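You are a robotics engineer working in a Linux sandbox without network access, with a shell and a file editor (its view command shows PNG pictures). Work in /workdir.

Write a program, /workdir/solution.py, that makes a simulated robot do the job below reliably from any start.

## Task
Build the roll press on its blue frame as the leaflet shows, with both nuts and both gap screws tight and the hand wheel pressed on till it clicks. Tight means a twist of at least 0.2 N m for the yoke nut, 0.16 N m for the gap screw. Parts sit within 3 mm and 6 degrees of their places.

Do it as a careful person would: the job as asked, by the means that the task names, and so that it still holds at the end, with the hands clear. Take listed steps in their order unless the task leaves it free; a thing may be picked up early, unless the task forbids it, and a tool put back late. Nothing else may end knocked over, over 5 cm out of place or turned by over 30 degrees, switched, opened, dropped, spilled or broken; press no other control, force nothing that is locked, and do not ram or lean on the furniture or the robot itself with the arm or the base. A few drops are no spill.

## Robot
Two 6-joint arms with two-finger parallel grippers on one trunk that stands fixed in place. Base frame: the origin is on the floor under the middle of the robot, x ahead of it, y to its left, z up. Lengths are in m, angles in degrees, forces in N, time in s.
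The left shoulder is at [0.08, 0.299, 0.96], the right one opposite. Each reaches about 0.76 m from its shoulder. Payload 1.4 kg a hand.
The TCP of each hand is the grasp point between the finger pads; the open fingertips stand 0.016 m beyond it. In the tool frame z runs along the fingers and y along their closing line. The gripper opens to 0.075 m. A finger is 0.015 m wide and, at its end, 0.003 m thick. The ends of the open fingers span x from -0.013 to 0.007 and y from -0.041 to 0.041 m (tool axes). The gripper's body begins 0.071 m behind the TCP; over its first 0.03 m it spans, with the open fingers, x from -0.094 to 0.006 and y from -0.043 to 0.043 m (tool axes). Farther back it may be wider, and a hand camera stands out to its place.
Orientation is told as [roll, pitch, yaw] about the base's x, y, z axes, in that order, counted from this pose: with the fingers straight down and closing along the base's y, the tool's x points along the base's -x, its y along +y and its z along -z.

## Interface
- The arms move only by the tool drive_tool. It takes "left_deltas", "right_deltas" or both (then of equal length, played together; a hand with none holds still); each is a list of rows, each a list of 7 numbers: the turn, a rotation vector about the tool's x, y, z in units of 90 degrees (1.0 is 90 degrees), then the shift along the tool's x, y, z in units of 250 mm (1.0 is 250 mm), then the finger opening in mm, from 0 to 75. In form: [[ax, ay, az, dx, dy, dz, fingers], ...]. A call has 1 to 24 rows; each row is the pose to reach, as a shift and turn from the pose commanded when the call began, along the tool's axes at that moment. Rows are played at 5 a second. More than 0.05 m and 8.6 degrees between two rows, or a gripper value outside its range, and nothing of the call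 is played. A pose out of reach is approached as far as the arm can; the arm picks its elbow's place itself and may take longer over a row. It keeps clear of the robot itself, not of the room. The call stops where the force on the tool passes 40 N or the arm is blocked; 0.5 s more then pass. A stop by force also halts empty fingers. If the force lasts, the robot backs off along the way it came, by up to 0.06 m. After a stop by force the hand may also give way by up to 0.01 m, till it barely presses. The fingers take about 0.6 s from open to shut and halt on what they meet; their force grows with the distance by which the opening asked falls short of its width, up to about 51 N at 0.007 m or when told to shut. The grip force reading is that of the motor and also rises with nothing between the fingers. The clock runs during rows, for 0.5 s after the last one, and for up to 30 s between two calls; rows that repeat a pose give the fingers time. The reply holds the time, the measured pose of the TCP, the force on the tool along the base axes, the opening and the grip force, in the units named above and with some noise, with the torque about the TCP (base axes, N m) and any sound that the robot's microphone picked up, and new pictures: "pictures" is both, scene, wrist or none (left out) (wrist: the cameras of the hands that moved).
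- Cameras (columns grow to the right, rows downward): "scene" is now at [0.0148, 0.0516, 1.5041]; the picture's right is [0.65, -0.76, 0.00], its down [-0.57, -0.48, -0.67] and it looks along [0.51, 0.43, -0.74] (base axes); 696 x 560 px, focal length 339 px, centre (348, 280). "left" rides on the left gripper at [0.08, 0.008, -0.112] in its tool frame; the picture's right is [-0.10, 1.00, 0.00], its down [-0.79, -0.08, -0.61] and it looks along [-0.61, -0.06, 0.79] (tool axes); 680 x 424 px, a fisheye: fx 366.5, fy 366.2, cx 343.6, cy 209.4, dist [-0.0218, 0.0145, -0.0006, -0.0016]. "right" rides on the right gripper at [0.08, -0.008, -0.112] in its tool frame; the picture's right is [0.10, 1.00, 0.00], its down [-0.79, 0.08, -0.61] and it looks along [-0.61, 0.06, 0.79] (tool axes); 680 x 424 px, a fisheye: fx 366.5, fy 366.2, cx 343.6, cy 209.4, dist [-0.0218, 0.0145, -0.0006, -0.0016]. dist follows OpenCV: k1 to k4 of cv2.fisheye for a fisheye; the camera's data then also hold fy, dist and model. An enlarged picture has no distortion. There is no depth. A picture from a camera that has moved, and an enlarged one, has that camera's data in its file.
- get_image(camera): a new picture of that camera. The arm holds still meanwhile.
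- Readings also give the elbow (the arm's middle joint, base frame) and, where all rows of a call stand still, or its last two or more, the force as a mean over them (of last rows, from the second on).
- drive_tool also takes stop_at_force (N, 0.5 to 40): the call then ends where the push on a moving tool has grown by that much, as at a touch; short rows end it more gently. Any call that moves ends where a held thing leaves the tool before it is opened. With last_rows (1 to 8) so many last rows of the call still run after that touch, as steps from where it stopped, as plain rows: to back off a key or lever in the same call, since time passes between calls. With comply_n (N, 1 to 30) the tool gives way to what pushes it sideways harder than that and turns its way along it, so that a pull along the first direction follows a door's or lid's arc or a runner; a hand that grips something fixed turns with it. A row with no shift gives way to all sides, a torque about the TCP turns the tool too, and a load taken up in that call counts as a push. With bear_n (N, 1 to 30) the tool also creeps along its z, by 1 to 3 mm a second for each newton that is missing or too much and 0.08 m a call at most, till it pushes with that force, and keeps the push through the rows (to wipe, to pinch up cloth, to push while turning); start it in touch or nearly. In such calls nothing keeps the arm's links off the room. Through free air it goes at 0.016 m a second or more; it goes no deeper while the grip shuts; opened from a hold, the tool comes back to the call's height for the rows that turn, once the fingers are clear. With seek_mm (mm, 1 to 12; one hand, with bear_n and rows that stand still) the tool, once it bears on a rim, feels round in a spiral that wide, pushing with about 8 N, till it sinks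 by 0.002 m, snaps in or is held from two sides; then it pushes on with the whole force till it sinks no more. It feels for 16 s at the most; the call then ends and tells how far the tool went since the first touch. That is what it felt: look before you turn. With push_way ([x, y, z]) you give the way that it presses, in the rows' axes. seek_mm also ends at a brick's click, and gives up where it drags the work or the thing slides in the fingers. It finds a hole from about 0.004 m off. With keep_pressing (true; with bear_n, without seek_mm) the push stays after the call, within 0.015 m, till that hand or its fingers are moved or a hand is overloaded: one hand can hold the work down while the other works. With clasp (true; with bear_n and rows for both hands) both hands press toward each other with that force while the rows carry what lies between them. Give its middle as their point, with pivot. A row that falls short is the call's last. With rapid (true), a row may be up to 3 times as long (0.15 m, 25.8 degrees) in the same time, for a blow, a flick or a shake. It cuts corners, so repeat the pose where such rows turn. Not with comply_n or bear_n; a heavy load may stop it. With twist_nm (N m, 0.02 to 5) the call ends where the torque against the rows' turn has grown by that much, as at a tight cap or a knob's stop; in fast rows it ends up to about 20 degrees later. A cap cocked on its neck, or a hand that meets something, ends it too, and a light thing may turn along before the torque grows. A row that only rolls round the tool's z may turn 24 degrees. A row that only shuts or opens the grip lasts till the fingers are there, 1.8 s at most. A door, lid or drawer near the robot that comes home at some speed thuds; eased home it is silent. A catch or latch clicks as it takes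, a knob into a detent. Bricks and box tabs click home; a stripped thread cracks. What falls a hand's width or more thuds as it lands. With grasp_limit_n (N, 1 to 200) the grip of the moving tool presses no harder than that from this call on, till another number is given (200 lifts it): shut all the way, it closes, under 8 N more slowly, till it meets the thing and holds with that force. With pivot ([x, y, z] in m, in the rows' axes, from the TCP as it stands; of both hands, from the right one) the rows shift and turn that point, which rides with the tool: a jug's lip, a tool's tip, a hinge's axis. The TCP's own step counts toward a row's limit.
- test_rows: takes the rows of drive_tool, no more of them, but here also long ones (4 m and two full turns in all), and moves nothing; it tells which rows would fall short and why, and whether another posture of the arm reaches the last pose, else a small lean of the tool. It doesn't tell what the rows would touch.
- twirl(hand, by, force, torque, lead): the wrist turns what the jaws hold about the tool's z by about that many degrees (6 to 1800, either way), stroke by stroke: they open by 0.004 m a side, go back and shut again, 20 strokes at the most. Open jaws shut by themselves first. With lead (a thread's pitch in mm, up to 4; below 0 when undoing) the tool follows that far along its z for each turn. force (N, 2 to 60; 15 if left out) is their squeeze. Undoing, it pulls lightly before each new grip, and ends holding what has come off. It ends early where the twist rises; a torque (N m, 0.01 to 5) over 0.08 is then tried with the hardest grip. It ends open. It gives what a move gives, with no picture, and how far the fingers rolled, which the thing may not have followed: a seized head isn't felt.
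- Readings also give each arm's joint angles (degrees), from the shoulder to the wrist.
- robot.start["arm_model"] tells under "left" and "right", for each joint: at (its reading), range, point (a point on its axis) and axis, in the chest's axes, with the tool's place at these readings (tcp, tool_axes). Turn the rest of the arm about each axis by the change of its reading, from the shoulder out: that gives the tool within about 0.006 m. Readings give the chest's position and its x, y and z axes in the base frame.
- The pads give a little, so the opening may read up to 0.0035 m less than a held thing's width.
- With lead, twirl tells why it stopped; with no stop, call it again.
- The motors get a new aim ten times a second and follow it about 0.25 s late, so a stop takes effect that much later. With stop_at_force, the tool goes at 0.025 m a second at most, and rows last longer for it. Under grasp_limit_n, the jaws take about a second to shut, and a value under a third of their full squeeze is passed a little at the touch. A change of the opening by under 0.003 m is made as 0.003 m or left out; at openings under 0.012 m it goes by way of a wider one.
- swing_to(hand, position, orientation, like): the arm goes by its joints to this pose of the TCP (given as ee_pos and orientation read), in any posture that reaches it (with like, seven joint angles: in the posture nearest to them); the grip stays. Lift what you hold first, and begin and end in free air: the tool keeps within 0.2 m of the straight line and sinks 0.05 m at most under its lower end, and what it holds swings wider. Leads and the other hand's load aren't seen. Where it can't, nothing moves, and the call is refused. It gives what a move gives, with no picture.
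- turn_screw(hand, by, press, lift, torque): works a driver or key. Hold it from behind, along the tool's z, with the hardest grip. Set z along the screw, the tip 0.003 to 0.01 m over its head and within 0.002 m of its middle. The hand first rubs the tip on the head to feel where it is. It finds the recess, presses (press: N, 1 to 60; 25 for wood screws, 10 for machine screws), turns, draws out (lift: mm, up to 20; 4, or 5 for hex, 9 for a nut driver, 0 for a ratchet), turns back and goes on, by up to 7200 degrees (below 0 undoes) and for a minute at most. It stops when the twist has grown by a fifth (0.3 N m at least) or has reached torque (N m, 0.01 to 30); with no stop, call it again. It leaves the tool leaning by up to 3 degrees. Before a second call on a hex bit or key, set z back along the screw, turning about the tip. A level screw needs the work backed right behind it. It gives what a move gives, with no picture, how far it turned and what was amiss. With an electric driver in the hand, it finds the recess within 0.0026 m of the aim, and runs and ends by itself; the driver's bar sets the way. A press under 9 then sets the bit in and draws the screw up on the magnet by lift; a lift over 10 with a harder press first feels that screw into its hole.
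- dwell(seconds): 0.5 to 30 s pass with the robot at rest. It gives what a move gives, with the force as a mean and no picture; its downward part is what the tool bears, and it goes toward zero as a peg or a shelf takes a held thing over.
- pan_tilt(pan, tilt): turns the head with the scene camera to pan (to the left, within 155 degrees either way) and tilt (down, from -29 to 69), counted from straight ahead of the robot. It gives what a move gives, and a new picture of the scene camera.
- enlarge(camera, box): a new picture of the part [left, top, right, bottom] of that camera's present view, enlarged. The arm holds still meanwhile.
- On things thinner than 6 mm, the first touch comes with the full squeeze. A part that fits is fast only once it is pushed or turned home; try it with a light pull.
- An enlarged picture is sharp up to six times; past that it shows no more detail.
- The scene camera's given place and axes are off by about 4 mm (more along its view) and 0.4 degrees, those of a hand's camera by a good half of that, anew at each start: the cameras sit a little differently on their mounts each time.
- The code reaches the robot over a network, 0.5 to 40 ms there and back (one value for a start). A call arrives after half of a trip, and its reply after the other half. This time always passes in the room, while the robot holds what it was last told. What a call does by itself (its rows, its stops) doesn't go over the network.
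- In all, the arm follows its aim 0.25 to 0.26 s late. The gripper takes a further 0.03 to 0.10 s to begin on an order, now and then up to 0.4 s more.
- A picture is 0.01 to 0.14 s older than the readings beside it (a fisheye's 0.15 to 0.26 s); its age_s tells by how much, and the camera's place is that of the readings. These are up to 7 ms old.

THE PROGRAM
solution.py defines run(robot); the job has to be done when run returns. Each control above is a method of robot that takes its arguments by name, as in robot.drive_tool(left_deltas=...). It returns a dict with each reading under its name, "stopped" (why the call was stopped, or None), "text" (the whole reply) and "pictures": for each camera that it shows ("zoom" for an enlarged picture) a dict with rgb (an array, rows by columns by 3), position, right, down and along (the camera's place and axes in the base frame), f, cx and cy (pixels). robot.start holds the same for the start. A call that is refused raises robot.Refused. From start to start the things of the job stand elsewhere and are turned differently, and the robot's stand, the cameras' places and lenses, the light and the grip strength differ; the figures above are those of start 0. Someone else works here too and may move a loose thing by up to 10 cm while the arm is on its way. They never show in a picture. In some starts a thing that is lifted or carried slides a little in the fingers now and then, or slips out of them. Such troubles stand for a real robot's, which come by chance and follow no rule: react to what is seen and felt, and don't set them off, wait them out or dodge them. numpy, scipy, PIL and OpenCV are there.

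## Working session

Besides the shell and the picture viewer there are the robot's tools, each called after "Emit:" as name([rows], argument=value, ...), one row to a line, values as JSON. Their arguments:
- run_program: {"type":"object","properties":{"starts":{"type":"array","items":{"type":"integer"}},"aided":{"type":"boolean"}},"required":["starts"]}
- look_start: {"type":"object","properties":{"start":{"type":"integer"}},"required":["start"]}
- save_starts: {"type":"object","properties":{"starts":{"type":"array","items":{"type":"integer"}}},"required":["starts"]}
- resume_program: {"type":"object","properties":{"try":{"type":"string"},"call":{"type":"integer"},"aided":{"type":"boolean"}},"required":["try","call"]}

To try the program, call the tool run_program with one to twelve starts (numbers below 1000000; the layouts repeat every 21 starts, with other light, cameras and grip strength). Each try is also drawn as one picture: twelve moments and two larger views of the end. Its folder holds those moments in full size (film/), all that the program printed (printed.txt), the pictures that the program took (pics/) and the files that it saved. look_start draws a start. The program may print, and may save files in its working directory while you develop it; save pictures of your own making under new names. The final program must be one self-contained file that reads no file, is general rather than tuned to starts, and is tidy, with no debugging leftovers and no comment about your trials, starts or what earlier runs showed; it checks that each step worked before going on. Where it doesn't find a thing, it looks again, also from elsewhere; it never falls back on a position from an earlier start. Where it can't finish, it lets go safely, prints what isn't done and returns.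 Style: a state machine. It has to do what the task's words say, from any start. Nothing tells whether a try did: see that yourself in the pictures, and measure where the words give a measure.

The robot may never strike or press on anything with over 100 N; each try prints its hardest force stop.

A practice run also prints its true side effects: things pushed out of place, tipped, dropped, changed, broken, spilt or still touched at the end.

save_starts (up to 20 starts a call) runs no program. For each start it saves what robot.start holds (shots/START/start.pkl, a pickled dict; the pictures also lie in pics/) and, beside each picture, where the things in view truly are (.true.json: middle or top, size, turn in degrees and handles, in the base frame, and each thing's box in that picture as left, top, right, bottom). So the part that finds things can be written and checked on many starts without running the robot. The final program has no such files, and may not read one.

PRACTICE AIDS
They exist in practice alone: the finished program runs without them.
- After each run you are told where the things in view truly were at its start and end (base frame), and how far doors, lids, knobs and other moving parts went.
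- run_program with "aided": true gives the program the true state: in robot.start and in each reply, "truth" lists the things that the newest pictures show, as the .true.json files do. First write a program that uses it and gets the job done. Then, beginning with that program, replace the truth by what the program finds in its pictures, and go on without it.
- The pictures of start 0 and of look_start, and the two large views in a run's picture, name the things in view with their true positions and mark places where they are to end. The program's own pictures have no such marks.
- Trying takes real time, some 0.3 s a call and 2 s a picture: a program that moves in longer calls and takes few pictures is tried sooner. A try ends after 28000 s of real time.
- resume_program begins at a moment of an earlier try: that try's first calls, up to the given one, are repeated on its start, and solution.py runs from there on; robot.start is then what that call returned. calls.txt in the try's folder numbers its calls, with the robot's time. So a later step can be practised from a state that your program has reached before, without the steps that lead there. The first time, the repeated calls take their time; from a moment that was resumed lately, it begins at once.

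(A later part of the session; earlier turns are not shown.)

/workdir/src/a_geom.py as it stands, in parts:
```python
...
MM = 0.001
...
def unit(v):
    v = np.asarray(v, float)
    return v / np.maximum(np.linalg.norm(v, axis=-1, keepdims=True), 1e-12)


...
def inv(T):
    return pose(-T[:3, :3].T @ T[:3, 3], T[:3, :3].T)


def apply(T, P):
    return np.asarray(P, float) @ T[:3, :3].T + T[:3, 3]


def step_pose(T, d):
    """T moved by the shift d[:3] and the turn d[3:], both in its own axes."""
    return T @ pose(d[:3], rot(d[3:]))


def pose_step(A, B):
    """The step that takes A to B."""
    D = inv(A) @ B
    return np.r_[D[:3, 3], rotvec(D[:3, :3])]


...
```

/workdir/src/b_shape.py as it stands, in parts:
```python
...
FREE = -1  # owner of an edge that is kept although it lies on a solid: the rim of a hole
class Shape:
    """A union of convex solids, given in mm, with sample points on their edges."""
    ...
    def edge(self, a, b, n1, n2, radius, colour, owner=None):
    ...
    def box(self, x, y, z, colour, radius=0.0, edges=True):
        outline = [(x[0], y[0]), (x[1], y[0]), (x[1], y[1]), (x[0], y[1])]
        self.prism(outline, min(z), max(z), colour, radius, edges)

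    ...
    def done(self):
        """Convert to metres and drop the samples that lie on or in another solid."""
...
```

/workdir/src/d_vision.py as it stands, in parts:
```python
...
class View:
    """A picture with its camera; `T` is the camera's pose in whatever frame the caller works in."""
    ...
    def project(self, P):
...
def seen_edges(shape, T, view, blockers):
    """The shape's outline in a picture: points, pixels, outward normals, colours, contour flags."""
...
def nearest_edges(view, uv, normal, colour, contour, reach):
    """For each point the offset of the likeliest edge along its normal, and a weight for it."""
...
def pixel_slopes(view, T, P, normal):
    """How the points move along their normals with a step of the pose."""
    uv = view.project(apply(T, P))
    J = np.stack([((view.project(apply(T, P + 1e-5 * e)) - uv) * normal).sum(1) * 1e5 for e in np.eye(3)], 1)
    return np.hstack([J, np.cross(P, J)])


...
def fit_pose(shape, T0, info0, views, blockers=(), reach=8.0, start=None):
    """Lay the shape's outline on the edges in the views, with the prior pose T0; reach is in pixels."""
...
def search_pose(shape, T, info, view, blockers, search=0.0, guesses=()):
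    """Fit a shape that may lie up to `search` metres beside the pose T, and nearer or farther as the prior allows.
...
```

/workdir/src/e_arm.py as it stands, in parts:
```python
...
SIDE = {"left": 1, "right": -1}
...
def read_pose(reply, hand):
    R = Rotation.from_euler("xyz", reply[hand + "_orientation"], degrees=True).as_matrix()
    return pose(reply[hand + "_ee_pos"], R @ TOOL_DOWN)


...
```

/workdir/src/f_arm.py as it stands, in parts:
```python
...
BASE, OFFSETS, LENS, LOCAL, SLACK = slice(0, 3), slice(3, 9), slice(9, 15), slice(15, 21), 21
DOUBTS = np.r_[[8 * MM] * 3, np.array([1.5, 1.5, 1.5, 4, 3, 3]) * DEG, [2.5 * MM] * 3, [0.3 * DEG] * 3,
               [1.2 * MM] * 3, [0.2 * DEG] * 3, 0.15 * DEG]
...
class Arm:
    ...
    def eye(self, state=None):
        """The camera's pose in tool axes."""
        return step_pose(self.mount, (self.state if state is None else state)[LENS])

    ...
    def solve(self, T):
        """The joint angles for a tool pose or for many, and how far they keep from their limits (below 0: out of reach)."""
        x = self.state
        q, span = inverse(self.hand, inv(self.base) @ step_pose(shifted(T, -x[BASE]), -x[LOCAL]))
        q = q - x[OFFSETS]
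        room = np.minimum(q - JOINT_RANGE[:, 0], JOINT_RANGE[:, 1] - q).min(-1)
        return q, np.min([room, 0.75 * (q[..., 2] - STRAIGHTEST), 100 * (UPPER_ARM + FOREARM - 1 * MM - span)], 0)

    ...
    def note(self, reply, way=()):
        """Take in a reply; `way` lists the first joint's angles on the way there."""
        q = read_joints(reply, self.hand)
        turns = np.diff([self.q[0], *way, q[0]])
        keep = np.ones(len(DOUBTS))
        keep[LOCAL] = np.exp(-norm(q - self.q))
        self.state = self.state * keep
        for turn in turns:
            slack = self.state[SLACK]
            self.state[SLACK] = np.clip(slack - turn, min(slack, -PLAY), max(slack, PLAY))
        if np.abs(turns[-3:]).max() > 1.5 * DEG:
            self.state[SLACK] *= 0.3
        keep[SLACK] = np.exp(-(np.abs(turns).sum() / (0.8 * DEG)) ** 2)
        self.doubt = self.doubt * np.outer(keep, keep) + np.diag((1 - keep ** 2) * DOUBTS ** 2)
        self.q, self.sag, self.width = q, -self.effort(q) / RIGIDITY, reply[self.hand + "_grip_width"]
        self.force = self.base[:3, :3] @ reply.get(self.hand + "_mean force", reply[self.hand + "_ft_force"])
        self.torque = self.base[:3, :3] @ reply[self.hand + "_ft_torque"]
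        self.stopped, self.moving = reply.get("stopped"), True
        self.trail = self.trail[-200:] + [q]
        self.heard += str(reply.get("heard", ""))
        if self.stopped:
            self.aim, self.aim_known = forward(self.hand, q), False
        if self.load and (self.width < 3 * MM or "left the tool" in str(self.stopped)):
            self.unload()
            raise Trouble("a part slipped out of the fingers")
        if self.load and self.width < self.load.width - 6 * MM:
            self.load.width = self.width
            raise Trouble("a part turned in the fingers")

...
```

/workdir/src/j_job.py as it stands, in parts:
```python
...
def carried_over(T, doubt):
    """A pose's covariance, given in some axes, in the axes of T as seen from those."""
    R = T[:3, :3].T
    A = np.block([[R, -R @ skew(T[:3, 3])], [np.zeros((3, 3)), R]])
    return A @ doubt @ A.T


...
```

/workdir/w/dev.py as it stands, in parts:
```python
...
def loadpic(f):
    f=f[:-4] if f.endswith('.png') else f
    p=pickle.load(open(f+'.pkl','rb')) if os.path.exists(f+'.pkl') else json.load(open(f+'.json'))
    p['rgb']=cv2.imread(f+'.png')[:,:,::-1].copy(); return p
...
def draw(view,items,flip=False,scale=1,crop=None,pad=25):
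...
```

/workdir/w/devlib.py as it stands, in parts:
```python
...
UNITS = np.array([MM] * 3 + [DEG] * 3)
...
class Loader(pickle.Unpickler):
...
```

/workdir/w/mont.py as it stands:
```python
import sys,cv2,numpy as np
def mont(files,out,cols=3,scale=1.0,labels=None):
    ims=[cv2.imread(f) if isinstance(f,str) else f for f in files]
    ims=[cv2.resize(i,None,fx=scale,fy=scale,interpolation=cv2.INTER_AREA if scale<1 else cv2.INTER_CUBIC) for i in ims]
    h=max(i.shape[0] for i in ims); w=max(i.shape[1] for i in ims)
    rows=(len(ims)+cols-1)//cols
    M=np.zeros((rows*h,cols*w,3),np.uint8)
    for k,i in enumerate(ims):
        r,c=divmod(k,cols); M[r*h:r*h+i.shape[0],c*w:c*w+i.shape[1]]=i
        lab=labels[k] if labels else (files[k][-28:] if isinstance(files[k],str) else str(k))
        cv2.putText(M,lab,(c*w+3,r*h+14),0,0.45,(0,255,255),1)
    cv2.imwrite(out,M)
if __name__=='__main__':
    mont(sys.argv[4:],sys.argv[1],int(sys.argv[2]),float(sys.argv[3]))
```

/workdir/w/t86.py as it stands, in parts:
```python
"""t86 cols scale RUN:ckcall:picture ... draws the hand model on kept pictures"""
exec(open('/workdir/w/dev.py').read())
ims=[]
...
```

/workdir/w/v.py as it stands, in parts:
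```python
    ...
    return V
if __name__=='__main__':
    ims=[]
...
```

```bash
cd /workdir && export OMP_NUM_THREADS=1; cat src/b_shape.py; sed -n 132,146p src/c_models.py; python3 - <<'E'
import cv2,numpy as np
ims=[]
for s,h in ((0,'left'),(1,'left'),(2,'right'),(5,'right')):
    im=cv2.imread(f'/workdir/shots/{s}/pics/000_{h}.png')[::-1,::-1]
    im=(255*(im/255)**.7).astype(np.uint8)
    ims.append(cv2.resize(im[0:250,170:510],None,fx=2.4,fy=2.4,interpolation=cv2.INTER_CUBIC))
cv2.imwrite('/workdir/w/m1.png',np.vstack([np.hstack(ims[:2]),np.hstack(ims[2:])]))
E
```

```text
# ---------------------------------------------------------------- shapes

COLOURS = ["blue", "bronze", "yellow", "red", "white", "black", "green", "steel"]
FREE = -1  # owner of an edge that is kept although it lies on a solid: the rim of a hole


class Shape:
    """A union of convex solids, given in mm, with sample points on their edges."""

    def __init__(self, spacing):
        self.spacing = spacing
        self.solids = []
        self.rows = []
        self.corners = []
        self.wires = []

    def _count(self, length):
        return max(1, int(length / self.spacing + 0.513))

    def _sample(self, P, T, n1, n2, radius, colour, tube=0, owner=None):
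        """Edge points between two faces, or (tube) points on the axis of a cylinder, for one of its sides."""
        n = len(P)
        full = [np.broadcast_to(np.asarray(a, float), (n, 3)) for a in (P, T, n1, n2)]
        tail = [radius, COLOURS.index(colour), tube, len(self.solids) if owner is None else owner]
        self.rows.append(np.hstack(full + [np.broadcast_to(tail, (n, 4))]))

    def edge(self, a, b, n1, n2, radius, colour, owner=None):
        a, b = np.asarray(a, float), np.asarray(b, float)
        length = norm(b - a)
        along = (b - a) / length
        trim = min(0.2 * length, 0.5 + radius)
        n = self._count(length)
        s = trim + (length - 2 * trim) * (np.arange(n) + 0.5) / n
        inward = radius * (n1 + n2) / (1 + n1 @ n2)
        self._sample(a + s[:, None] * along - inward, along, n1, n2, radius, colour, 0, owner)

    def hull(self, low, high, colour, radius=0.0, edges=True):
        """The convex solid between two polygons whose corners correspond."""
        low, high = np.asarray(low, float), np.asarray(high, float)
        middle = (low.mean(0) + high.mean(0)) / 2
        n = len(low)

        def face(a, b, c):
            normal = unit(np.cross(b - a, c - a))
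            return normal if normal @ (a - middle) > 0 else -normal

        caps = [face(*low[:3]), face(*high[:3])]
        sides = [face(low[i], low[(i + 1) % n], high[i]) for i in range(n)]
        for i in range(n if edges else 0):
            j = (i + 1) % n
            self.edge(low[i], low[j], caps[0], sides[i], radius, colour)
            self.edge(high[i], high[j], caps[1], sides[i], radius, colour)
            self.edge(low[i], high[i], sides[i - 1], sides[i], radius, colour)
        normals = np.array(caps + sides)
        corners = np.vstack([low, high])
        self.solids.append((normals, (corners @ normals.T).max(0)))
        self.corners.append(corners)
        self.wires += [*zip(low, high), *zip(corners, np.vstack([np.roll(low, 1, 0), np.roll(high, 1, 0)]))]

    def prism(self, outline, z0, z1, colour, radius=0.0, edges=True, axes=(0, 1, 2)):
        ends = []
        for z in (z0, z1):
            P = np.zeros((len(outline), 3))
            P[:, list(axes)] = np.c_[outline, np.full(len(outline), z)]
            ends.append(P)
        self.hull(*ends, colour, radius, edges)

    def box(self, x, y, z, colour, radius=0.0, edges=True):
        outline = [(x[0], y[0]), (x[1], y[0]), (x[1], y[1]), (x[0], y[1])]
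        self.prism(outline, min(z), max(z), colour, radius, edges)

    def ring(self, centre, axis, r, cap, side, colour, arc=(0, 360), owner=None):
        """A circular edge between faces whose normals are given as (outward, axial)."""
        axis = np.asarray(axis, float)
        u = np.roll(np.abs(axis), 1)
        v = np.cross(np.abs(axis), u)
        n = max(6, self._count(1.3 * r * (arc[1] - arc[0]) * DEG))
        a = (arc[0] + (arc[1] - arc[0]) * (np.arange(n) + 0.5) / n)[:, None] * DEG
        out = np.cos(a) * u + np.sin(a) * v
        normals = [unit(k[0] * out + k[1] * axis) for k in (cap, side)]
        self._sample(centre + r * out, np.cross(axis, out), *normals, 0.0, colour, 0, owner)

    def rod(self, base, axis, length, r, colour, chamfer=(0, 0), edges=True):
        """A cylinder from `base` along one of the axes, with chamfered ends."""
        base, axis = np.asarray(base, float), np.asarray(axis, float)
        if edges:
            for at, c, sign in ((0, chamfer[0], -1), (length, chamfer[1], 1)):
                self.ring(base + at * axis, axis, r - c, (0, sign), (1, sign * (c > 0)), colour)
                if c > 0:
                    self.ring(base + (at - sign * c) * axis, axis, r, (1, sign), (1, 0), colour)
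            n = self._count(length)
            s = chamfer[0] + (length - sum(chamfer)) * (np.arange(n) + 0.5) / n
            for side in (-1, 1):
                self._sample(base + s[:, None] * axis, axis, axis, axis, r, colour, side)
        u = np.roll(np.abs(axis), 1)
        a = np.arange(12)[:, None] * 30 * DEG
        rim = (r - 0.3 * max(chamfer)) * (np.cos(a) * u + np.sin(a) * np.cross(axis, u))
        self.hull(base + rim, base + length * axis + rim, colour, edges=False)

    def star(self, base, axis, length, r, notch, lobes, colour):
        """A disc with a zigzag rim."""
        base, axis = np.asarray(base, float), np.asarray(axis, float)
        u = np.roll(np.abs(axis), 1)
        k = np.arange(2 * lobes)[:, None]
        rim = (r - notch * (k % 2)) * (np.cos(k * np.pi / lobes) * u + np.sin(k * np.pi / lobes) * np.cross(axis, u))
        sides = unit(np.cross(np.roll(rim, -1, 0) - rim, axis))
        for i, (a, b) in enumerate(zip(base + rim, base + np.roll(rim, -1, 0))):
            self.edge(a, b, -axis, sides[i], 0, colour, FREE)
            self.edge(a + length * axis, b + length * axis, axis, sides[i], 0, colour, FREE)
            if i % 2 == 0:
                self.edge(a, a + length * axis, sides[i - 1], sides[i], 0, colour, FREE)
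        core = rim[::2] * (1 - 0.8 * notch / r)
        self.hull(base + core, base + length * axis + core, colour, edges=False)

    def done(self):
        """Convert to metres and drop the samples that lie on or in another solid."""
        self.normals = np.vstack([n for n, _ in self.solids])
        self.offsets = np.concatenate([d for _, d in self.solids]) * MM
        self.first = np.cumsum([0] + [len(d) for _, d in self.solids[:-1]])
        self.corners = [c * MM for c in self.corners]
        self.cloud = np.vstack(self.corners)
        self.skin = np.vstack([np.linspace(a, b, 2 + int(norm(b - a) / 4)) for a, b in self.wires]) * MM
        self.low, self.high = self.cloud.min(0), self.cloud.max(0)
        self.middle = (self.low + self.high) / 2
        self.size = np.linalg.norm(self.cloud - self.middle, axis=1).max()
        rows = np.vstack(self.rows) if self.rows else np.zeros((0, 16))
        rows[:, :3] *= MM
        rows[:, 12] *= MM
        depth = self.depths(rows[:, :3] + rows[:, 12:13] * unit(rows[:, 6:9] + rows[:, 9:12]) * (rows[:, 14:15] == 0))
        own = rows[:, 15].astype(int)[:, None] == np.arange(len(self.solids))
        rows = rows[(np.where(own, 1, depth).min(1) > 0.11 * MM) | (rows[:, 14] != 0) | (rows[:, 15] == FREE)]
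        self.P, self.T, self.n1, self.n2 = (rows[:, i:i + 3] for i in (0, 3, 6, 9))
        self.radius, self.colour, self.tube = rows[:, 12], rows[:, 13].astype(int), rows[:, 14]
        return self

    def depths(self, P):
        """For each point and solid: about how far outside the point lies (below 0: inside)."""
        if len(P) == 0:
            return np.zeros((0, len(self.solids)))
        return np.maximum.reduceat(P @ self.normals.T - self.offsets, self.first, axis=1)

    def distance(self, P, cap):
        """About how far the nearest of the points lies outside, up to `cap`."""
        near = ((P > self.low - cap) & (P < self.high + cap)).all(1)
        return self.depths(P[near]).min(initial=cap)

    def crossings(self, eye, P, grow):
        """Where the rays from `eye` (0) through the points (1) enter each solid; inf if they miss."""
        slope = (P - eye) @ self.normals.T
        room = self.offsets + grow - self.normals @ eye
        t = room / np.where(np.abs(slope) < 1e-12, 1e-12, slope)
        enter = np.maximum.reduceat(np.where(slope < 0, t, 0), self.first, axis=1)
        leave = np.minimum.reduceat(np.where(slope < 0, np.inf, t), self.first, axis=1)
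        return np.where(enter < leave, enter, np.inf)

    def hides(self, eye, P, grow):
        return self.crossings(eye, P, grow).min(1) < 1

    def outline(self, eye):
        """The edge points seen from `eye`: place, tangent, outward normal, colour, and whether on a contour."""
        view = unit(eye - self.P)
        f1, f2 = (self.n1 * view).sum(1), (self.n2 * view).sum(1)
        tube = self.tube != 0
        contour = tube | ((f1 > 0) != (f2 > 0))
        crease = ~tube & (f1 > 0.12) & (f2 > 0.12)
        side = unit(np.cross(self.T, view))
        sign = np.where(tube, self.tube, np.sign((side * (self.n1 + self.n2)).sum(1)))
        side *= sign[:, None]
        toward = eye - self.P
        toward -= self.T * (toward * self.T).sum(1)[:, None]
        lean = np.clip(self.radius / np.maximum(np.linalg.norm(toward, axis=1), 1e-6), 0, 1)[:, None]
        out = np.where(contour[:, None], side * np.sqrt(1 - lean ** 2) + unit(toward) * lean, unit(self.n1 + self.n2))
        P = self.P + self.radius[:, None] * out
        index = np.flatnonzero(contour | crease)
        probe = P[index] + 0.45 * MM * out[index] + 0.3 * MM * view[index]
        probe += (0.45 * self.radius[index] * ~tube[index])[:, None] * out[index]
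        index = index[~self.hides(eye, probe, -0.1 * MM)]
        return P[index], self.T[index], side[index], self.colour[index], contour[index], index


def gap(shape, T, solids, cap=6 * MM):
    """The least distance between a shape and the solids, given as (shape, pose), up to `cap`."""
    least = cap
    for other, place in solids:
        D = inv(place) @ T
        if norm(apply(D, shape.middle) - other.middle) < shape.size + other.size + cap:
            least = min(least, other.distance(apply(D, shape.skin), cap), shape.distance(apply(inv(D), other.cloud), cap))
    return least


def lowest(shape, T):
    """The height of a shape's lowest point, for one pose or for many."""
    return (T[..., 2, :3] @ shape.cloud.T).min(-1) + T[..., 2, 3]
CRADLE = block_shape(((-28, 28), (-20, 34), (0, 4)), ((-27, 27), (-7, 21), (4, 18)))
LEAFLET = block_shape(((0, 150), (-225, 225), (0, 280)))  # the room that it takes up behind the middle of its foot
CHEST_MARGIN = 22  # by which the hands keep off the robot's chest plate, which is given in its base frame
CHEST = block_shape(np.array([(-72, 154), (-408, 408), (870, 893)]) + (-CHEST_MARGIN, CHEST_MARGIN))

# Cross sections of a finger in tool axes: z, x from and to, inner and outer face beyond the half opening.
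FINGER = [(16, -5, 6.8, 0, 3), (0, -20, 6.8, 0.4, 7.5), (-38, -58, 6.8, 2, 19.5), (-54, -95, 6.8, 3, 25), (-62, -95, 6.8, 3, 25.6)]


def hand_shape(hand, opening, with_camera=True):
    """The gripper in tool axes, for an opening in m."""
    return gripper_shape(hand, round(opening / MM) / 2, with_camera)


@lru_cache(maxsize=None)
```

View /workdir/w/m1.png

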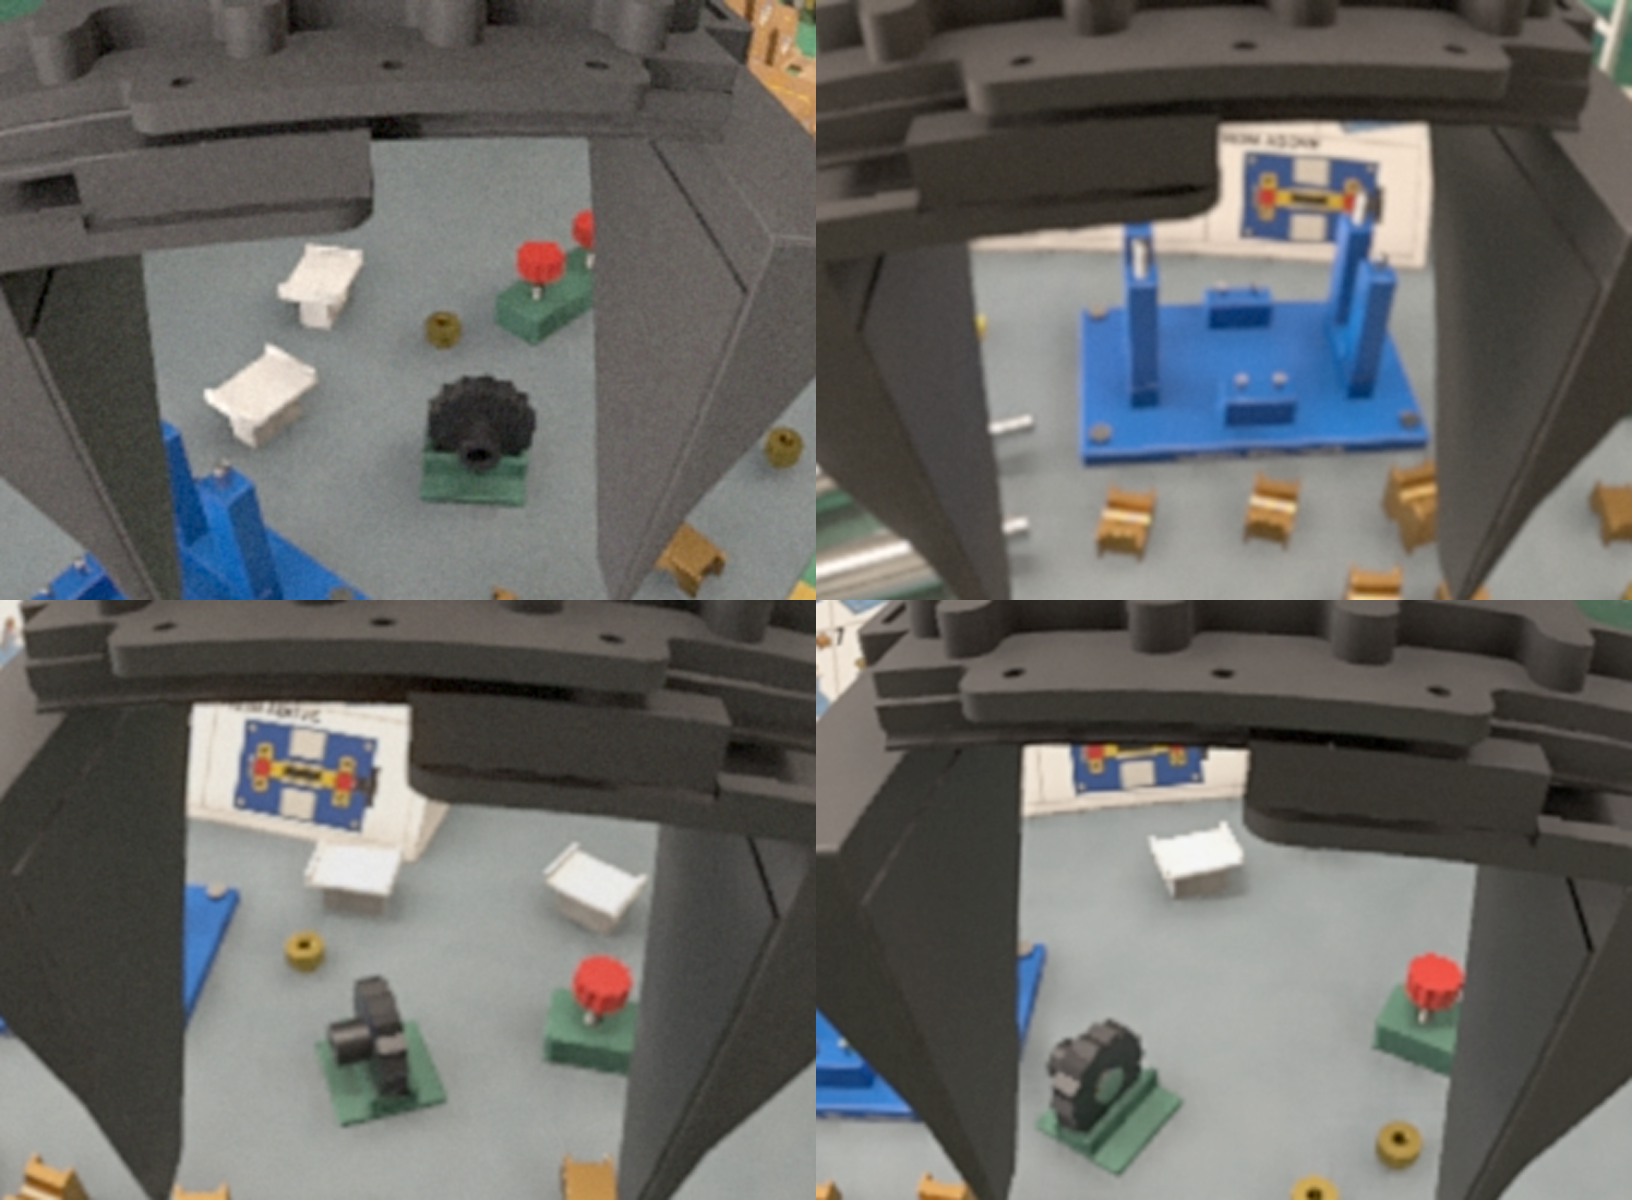

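```bash
cd /workdir && export OMP_NUM_THREADS=1; cat > w/t88.py <<'E'
exec(open('/workdir/w/dev.py').read())
def fshape(inner,outer,h=37.5):
    s=Shape(1.5)
    for i in (-1,1):
        for line,n2 in ((inner,np.array([-1.0,0,1])),(outer,np.array([-1.0,0,1]))):
            pts=np.array([(x,i*(h+y),z) for x,y,z in line],float)
            for a,b in zip(pts,pts[1:]):
                t=unit(b-a); view=unit(np.array([80,0,-112])-a); side=unit(np.cross(t,view))
                out=side*np.sign(side[1]*i)*(1 if line is outer else -1) if abs(side[1])>0.3 else side*np.sign(side[2])
                s.edge(a,b,unit(out+view),unit(out-view),0,'steel',FREE)
    s.box((-90,-89),(0,1),(-100,-99),'black',edges=False)
    return s.done()
def pics():
    for d in sorted(glob.glob('/workdir/shots/*/start.pkl'),key=lambda f:int(f.split('/')[-2])):
        st=pickle.load(open(d,'rb'))
        for hand in SIDE:
            v=View(st['pictures'][hand]); v.T=inv(read_pose(st,hand))@v.told
            yield d.split('/')[-2],hand,v,st[hand+'_grip_width']
LENSD=np.diag(DOUBTS[LENS]**2)
def fitf(shape,v,search=7*MM):
    info=np.linalg.inv(carried_over(inv(v.T),LENSD))
    return search_pose(shape,np.eye(4),info,v,[],search)
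if __name__=='__main__' and len(sys.argv)>1:
    inner=[(-5,0,16),(-20,0.4,0),(-45,1.5,-25)]; outer=[(6.8,3,16),(6.8,7.5,0),(6.8,19.5,-38)]
    sh=fshape(inner,outer); ims=[]
    for n,hand,v,w in list(pics())[:6]:
        f=fitf(sh,v); print(n,hand,w,round(f.share,2),pose_step(np.eye(4),f.T)/UNITS,v.T[:3,3]/MM)
        im=draw(v,[(sh,f.T)],scale=2.4)[int(130*2.4):,int(150*2.4):int(530*2.4)][::-1,::-1]; ims.append((255*(im/255)**.7).astype(np.uint8))
    cv2.imwrite('/workdir/w/m1.png',np.vstack([np.hstack(ims[:2]),np.hstack(ims[2:4])]))
E
python3 w/t88.py 1
```

```text
0 left 0.0749 0.63 [-2.81  0.99 -1.71 -0.01 -0.13 -0.05] [  79.63    8.59 -111.93]
0 right 0.0749 0.57 [-4.9  -2.33 -3.8   0.05 -0.21  0.07] [  79.1   -7.5 -111.4]
1 left 0.0749 0.45 [ 0.28 -2.49 -3.97  0.11 -0.07  0.05] [  80.82    7.73 -111.97]
1 right 0.0749 0.56 [-1.48  0.03 -2.18 -0.04 -0.09  0.03] [  79.93   -7.13 -111.05]
2 left 0.075 0.54 [ 0.76  1.22 -4.71  0.   -0.09 -0.04] [  78.58    8.24 -112.01]
2 right 0.075 0.41 [-0.48  0.02 -5.69 -0.03 -0.12  0.  ] [  78.79   -8.49 -111.31]
```

View /workdir/w/m1.png

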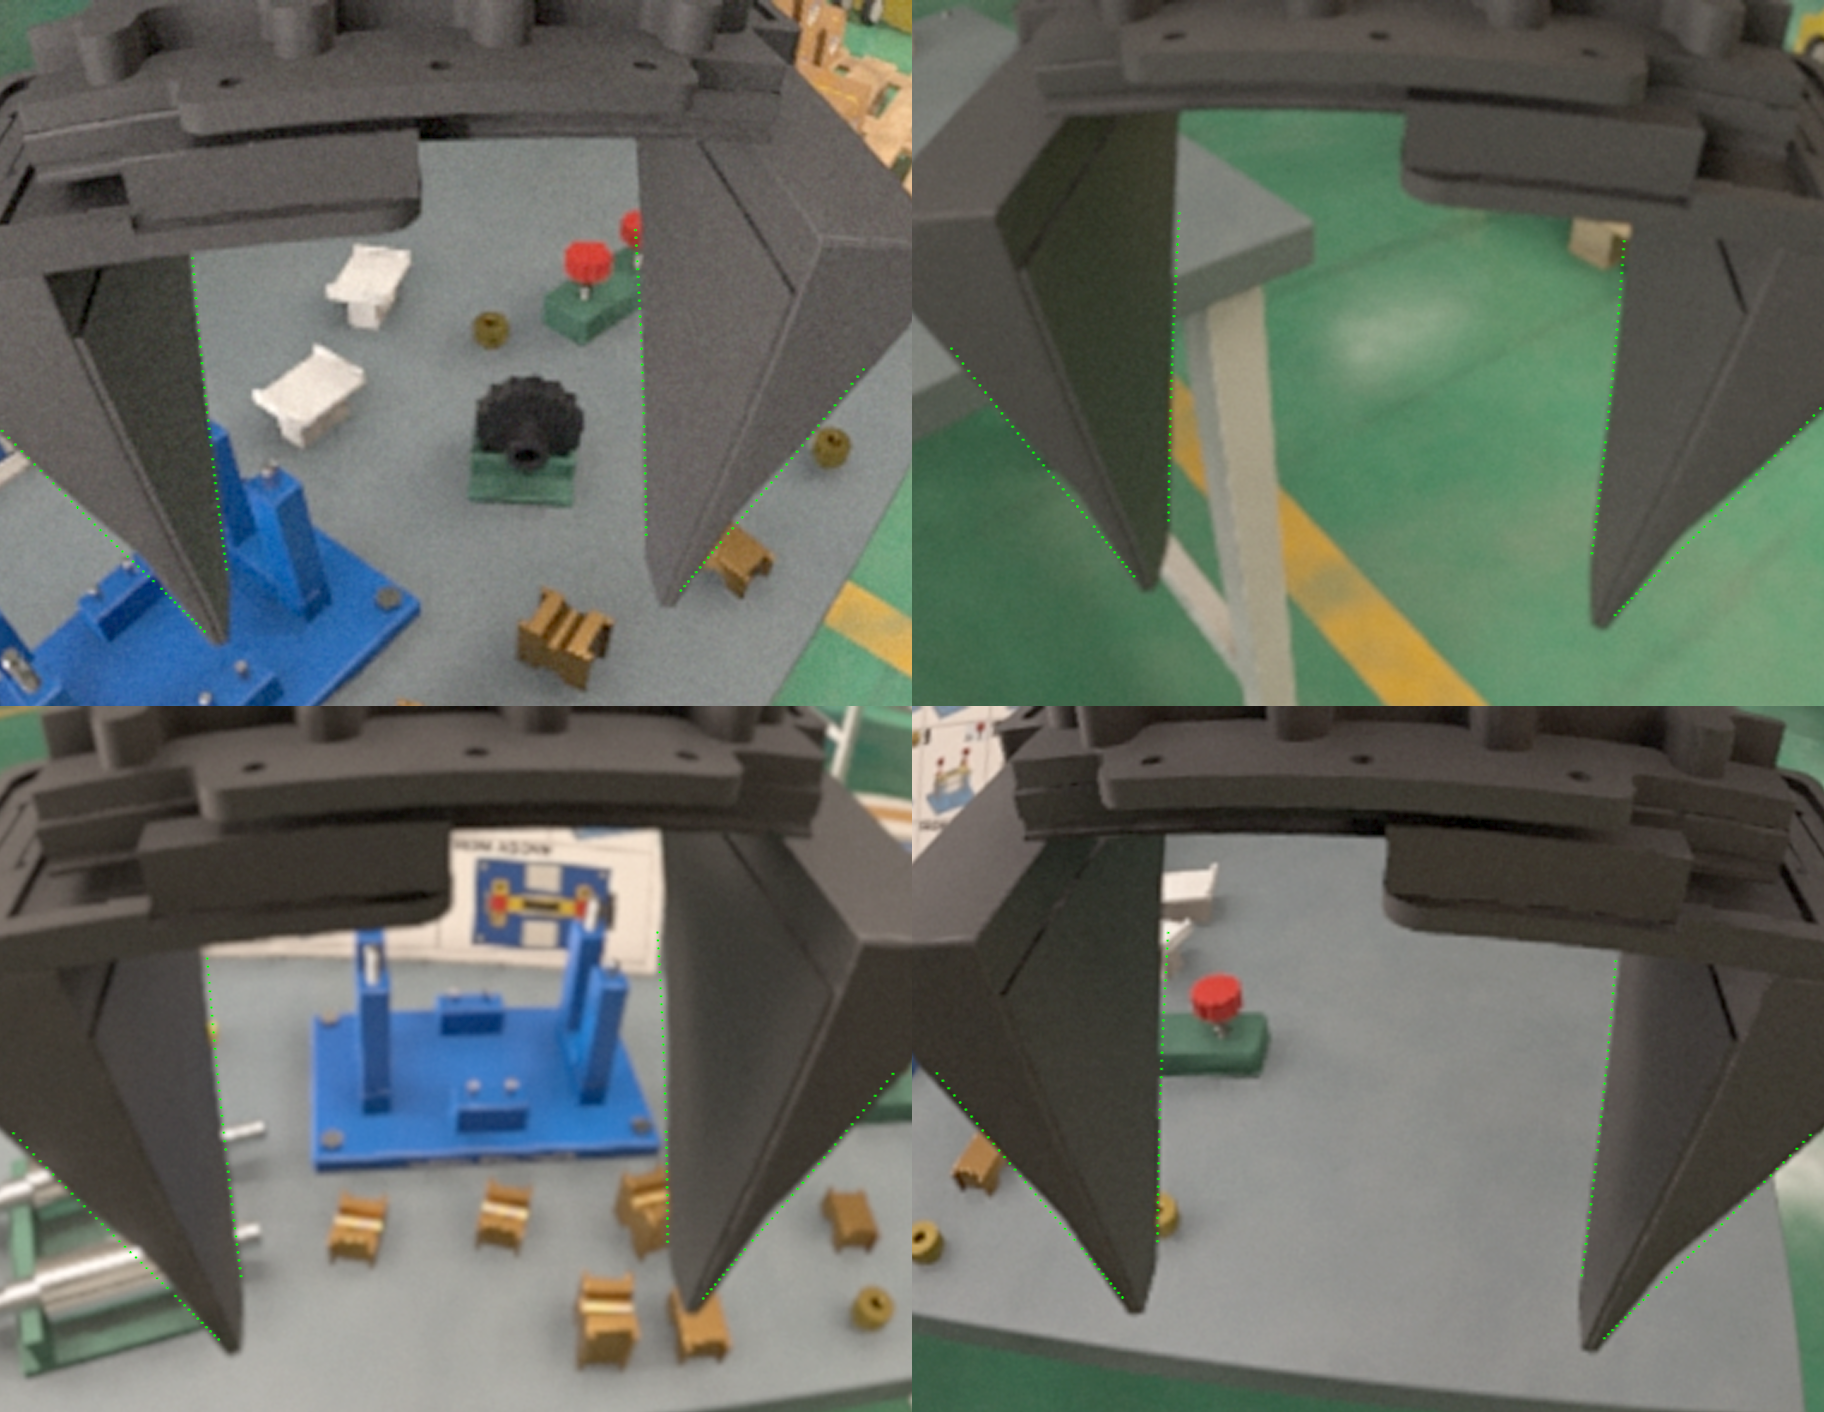

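```bash
cd /workdir && export OMP_NUM_THREADS=1; ls runs/045_start230/pics | head -5; cat > w/t89.py <<'E'
sys_argv=__import__('sys').argv; sys_argv[1:]=[]
exec(open('/workdir/w/t88.py').read())
P=list(pics())
for r in sorted(glob.glob('/workdir/runs/04[35]_*')+glob.glob('/workdir/runs/038_*')):
    for hand in SIDE:
        f=f'{r}/pics/000_{hand}'
        if os.path.exists(f+'.png'): pass
inner=np.array([(6.8,0.6,16),(-5,0,16),(-12,0,8),(-20,0.4,0),(-32,1,-12),(-42,1.5,-22)],float)
outer=np.array([(6.8,2.6,16),(6.8,5,8),(6.8,7.3,0),(6.8,9.5,-8),(6.8,12,-16),(6.8,15.5,-26),(6.8,19.5,-38)],float)
def build(d): 
    a,b=inner.copy(),outer.copy(); a[:,1]+=d[:len(a)]; b[:,1]+=d[len(a):]
    return fshape(a,b),a,b
n=len(inner)+len(outer); d=np.zeros(n); Ts=[None]*len(P)
for it in range(5):
    sh,a,b=build(d); H=np.eye(n)/2**2; g=-d/2**2; steps=[]; shares=[]
    others=[build(d+0.01*e)[0] for e in np.eye(n)]
    for k,(name,hand,v,w) in enumerate(P):
        info=np.linalg.inv(carried_over(inv(v.T),LENSD))
        f=fitf(sh,v) if Ts[k] is None or it==2 else fit_pose(sh,np.eye(4),info,[v],[],5,Ts[k]); Ts[k]=f.T
        steps.append(pose_step(np.eye(4),f.T)/UNITS); shares.append(f.share)
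        if f.share<0.4: continue
        Pp,uv,nr,col,con,idx=seen_edges(sh,f.T,v,[]); off,wt=nearest_edges(v,uv,nr,col,con,3)
        J=pixel_slopes(v,f.T,Pp,nr); K=np.stack([((v.project(apply(f.T,o.P[idx]))-uv)*nr).sum(1)*100 if len(o.P)==len(sh.P) else np.zeros(len(uv)) for o in others],1)
        W=wt/(1+(off/0.7)**2)**2/1.0**2
        A=J.T@(J*W[:,None])+info; B=J.T@(K*W[:,None]); r=J.T@(W*off)-info@pose_step(np.eye(4),f.T)
        H+=K.T@(K*W[:,None])-B.T@np.linalg.solve(A,B); g+=K.T@(W*off)-B.T@np.linalg.solve(A,r)
    d=d+np.linalg.solve(H,g); steps=np.array(steps)
    print(it,'share',np.percentile(shares,[0,10,50]).round(2),'mean',steps.mean(0),'sd',steps.std(0)); 
sh,a,b=build(d); print(a[:,1],b[:,1],np.sqrt(np.diag(np.linalg.inv(H))))
ims=[]
for k in (0,5,9,14):
    v=P[k][2]; u=v.project(apply(Ts[k],np.array([[0,-37.5,5],[0,37.5,5]])*MM))
    big=draw(v,[(sh,Ts[k])],scale=6)
    for q in u: ims.append((255*(big[int(q[1]*6)-220:int(q[1]*6)+330,int(q[0]*6)-200:int(q[0]*6)+200][::-1,::-1]/255)**.7).astype(np.uint8))
cv2.imwrite('/workdir/w/m1.png',np.vstack([np.hstack(ims[:4]),np.hstack(ims[4:])]))
E
python3 w/t89.py
```

```text
000_left.json
000_left.png
000_right.json
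000_right.png
000_scene.json
0 share [0.33 0.45 0.56] mean [-1.51 -0.18 -2.73  0.01 -0.1   0.  ] sd [1.64 1.27 1.62 0.04 0.05 0.04]
1 share [0.46 0.69 0.74] mean [-1.25 -0.19 -1.26  0.01 -0.05 -0.  ] sd [1.77 1.29 1.74 0.06 0.03 0.05]
2 share [0.79 0.82 0.84] mean [-1.05 -0.28 -1.02  0.02 -0.02 -0.  ] sd [1.84 1.35 2.11 0.08 0.04 0.06]
3 share [0.88 0.91 0.93] mean [-1.09 -0.28 -0.44  0.02 -0.03 -0.01] sd [1.85 1.35 2.14 0.08 0.05 0.07]
4 share [0.91 0.92 0.94] mean [-1.06 -0.28 -0.44  0.02 -0.03 -0.01] sd [1.85 1.35 2.15 0.09 0.06 0.08]
[0.34 0.44 0.44 0.75 1.77 2.58] [ 2.69  4.11  5.59  6.83  9.5  13.85 18.82] [0.09 0.08 0.08 0.08 0.08 0.08 0.14 0.14 0.13 0.14 0.16 0.16 0.17]
```

View /workdir/w/m1.png

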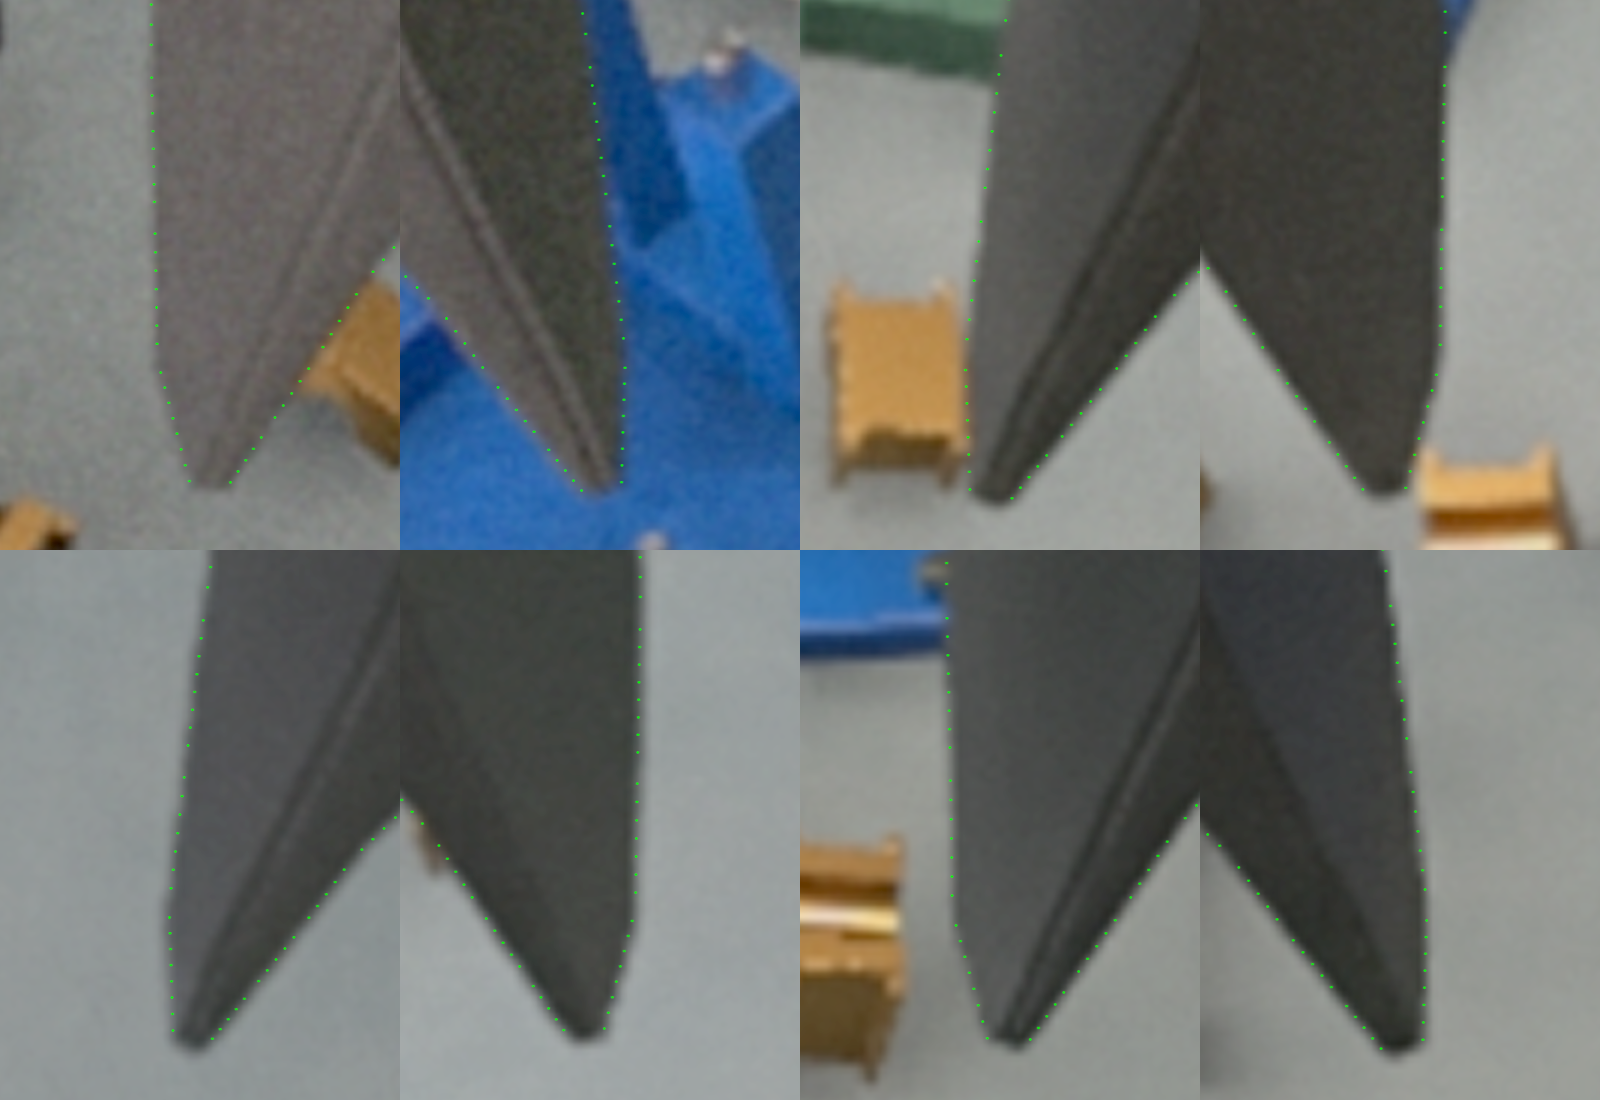

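```bash
cd /workdir && export OMP_NUM_THREADS=1; cat > w/t90.py <<'E'
sys_argv=__import__('sys').argv; sys_argv[1:]=[]
exec(open('/workdir/w/t88.py').read())
import re
inner=np.array([(6.8,0.34,16),(-5,0.44,16),(-12,0.44,8),(-20,0.75,0),(-32,1.77,-12),(-42,2.58,-22)],float)
outer=np.array([(6.8,2.69,16),(6.8,4.11,8),(6.8,5.59,0),(6.8,6.83,-8),(6.8,9.5,-16),(6.8,13.85,-26),(6.8,18.82,-38)],float)
sh=fshape(inner,outer); S=[];Dd=[]; rows={}
for name,hand,v,w in pics(): S.append(np.r_[pose_step(np.eye(4),fitf(sh,v).T)/UNITS,SIDE[hand]])
for r in sorted(glob.glob('/workdir/runs/04[35]_*')+glob.glob('/workdir/runs/038_*')):
    L=pickle.load(open(r+'/log.pkl','rb')); job=Loader(open(sorted(glob.glob(r+'/c0000_*.ck'))[0],'rb')).load()[0]
    for arm in job.hands:
        f=f'{r}/pics/000_{arm.hand}'
        if not os.path.exists(f+'.png'): continue
        v=View(loadpic(f)); v.T=arm.mount; fit=fitf(sh,v); S.append(np.r_[pose_step(np.eye(4),fit.T)/UNITS,SIDE[arm.hand]])
        es=[e for e in L if e['hand']==arm.hand]
        if len(es)<30: continue
        out=[]
        for e in (es[min(16,len(es)-1)],es[-1]):
            eye=step_pose(arm.mount,e['state'][LENS]); out.append(pose_step(np.eye(4),eye@inv(arm.mount)@fit.T)[:3]/MM)
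        Dd.append(np.r_[out[0],out[1]]); rows[r[-3:]+arm.hand[0]]=(round(fit.share,2),out[1])
S=np.array(S); Dd=np.array(Dd); print(len(S),'mean',S[:,:3].mean(0),'sd',S[:,:3].std(0),'left',S[S[:,6]>0,:3].mean(0),'right',S[S[:,6]<0,:3].mean(0))
print('true fingers in the believed tool axes: early mean',Dd.mean(0)[:3],'sd',Dd.std(0)[:3],'late mean',Dd.mean(0)[3:],'sd',Dd.std(0)[3:])
for k in '203l 212r 215l 217r 219r 220l 222l 225r 235r 224l | 221r 216l 226l 223r 228r 229r 234r 237l 230l'.split(): print(k,rows.get(k,''))
E
python3 w/t90.py
```

```text
130 mean [-1.11 -0.29 -0.23] sd [1.84 1.37 2.16] left [-0.98 -0.36 -0.44] right [-1.23 -0.22 -0.02]
true fingers in the believed tool axes: early mean [-0.61 -0.12 -0.11] sd [0.94 0.68 1.61] late mean [-0.92 -0.08 -1.22] sd [0.54 0.47 1.1 ]
203l (np.float64(0.9), array([-1.1 , -0.26, -1.61]))
212r (np.float64(0.96), array([-0.3 ,  0.32, -0.71]))
215l (np.float64(0.97), array([-1.62, -0.35, -1.65]))
217r (np.float64(0.93), array([-0.07,  0.66, -0.23]))
219r (np.float64(0.96), array([-0.31,  0.58, -0.13]))
220l (np.float64(0.96), array([-1.24, -0.44, -1.77]))
222l (np.float64(0.94), array([-1.29, -0.16, -2.52]))
225r (np.float64(0.95), array([-1.44,  0.17, -1.21]))
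235r (np.float64(0.96), array([-0.56,  0.09, -1.7 ]))
224l (np.float64(0.94), array([-1.09, -0.41, -1.89]))
| 
221r (np.float64(0.94), array([-0.4 ,  0.83, -0.99]))
216l (np.float64(0.88), array([-1.7 , -1.19, -2.35]))
226l (np.float64(0.91), array([-1.66, -0.71, -3.28]))
223r (np.float64(0.96), array([-0.38,  0.33, -1.33]))
228r (np.float64(0.94), array([-0.44,  0.24, -0.48]))
229r (np.float64(0.95), array([-0.87, -0.02, -0.68]))
234r (np.float64(0.95), array([-0.93, -0.16,  0.46]))
237l (np.float64(0.93), array([-1.51, -1.54, -2.44]))
230l (np.float64(0.94), array([0.83, 0.15, 3.83]))
```

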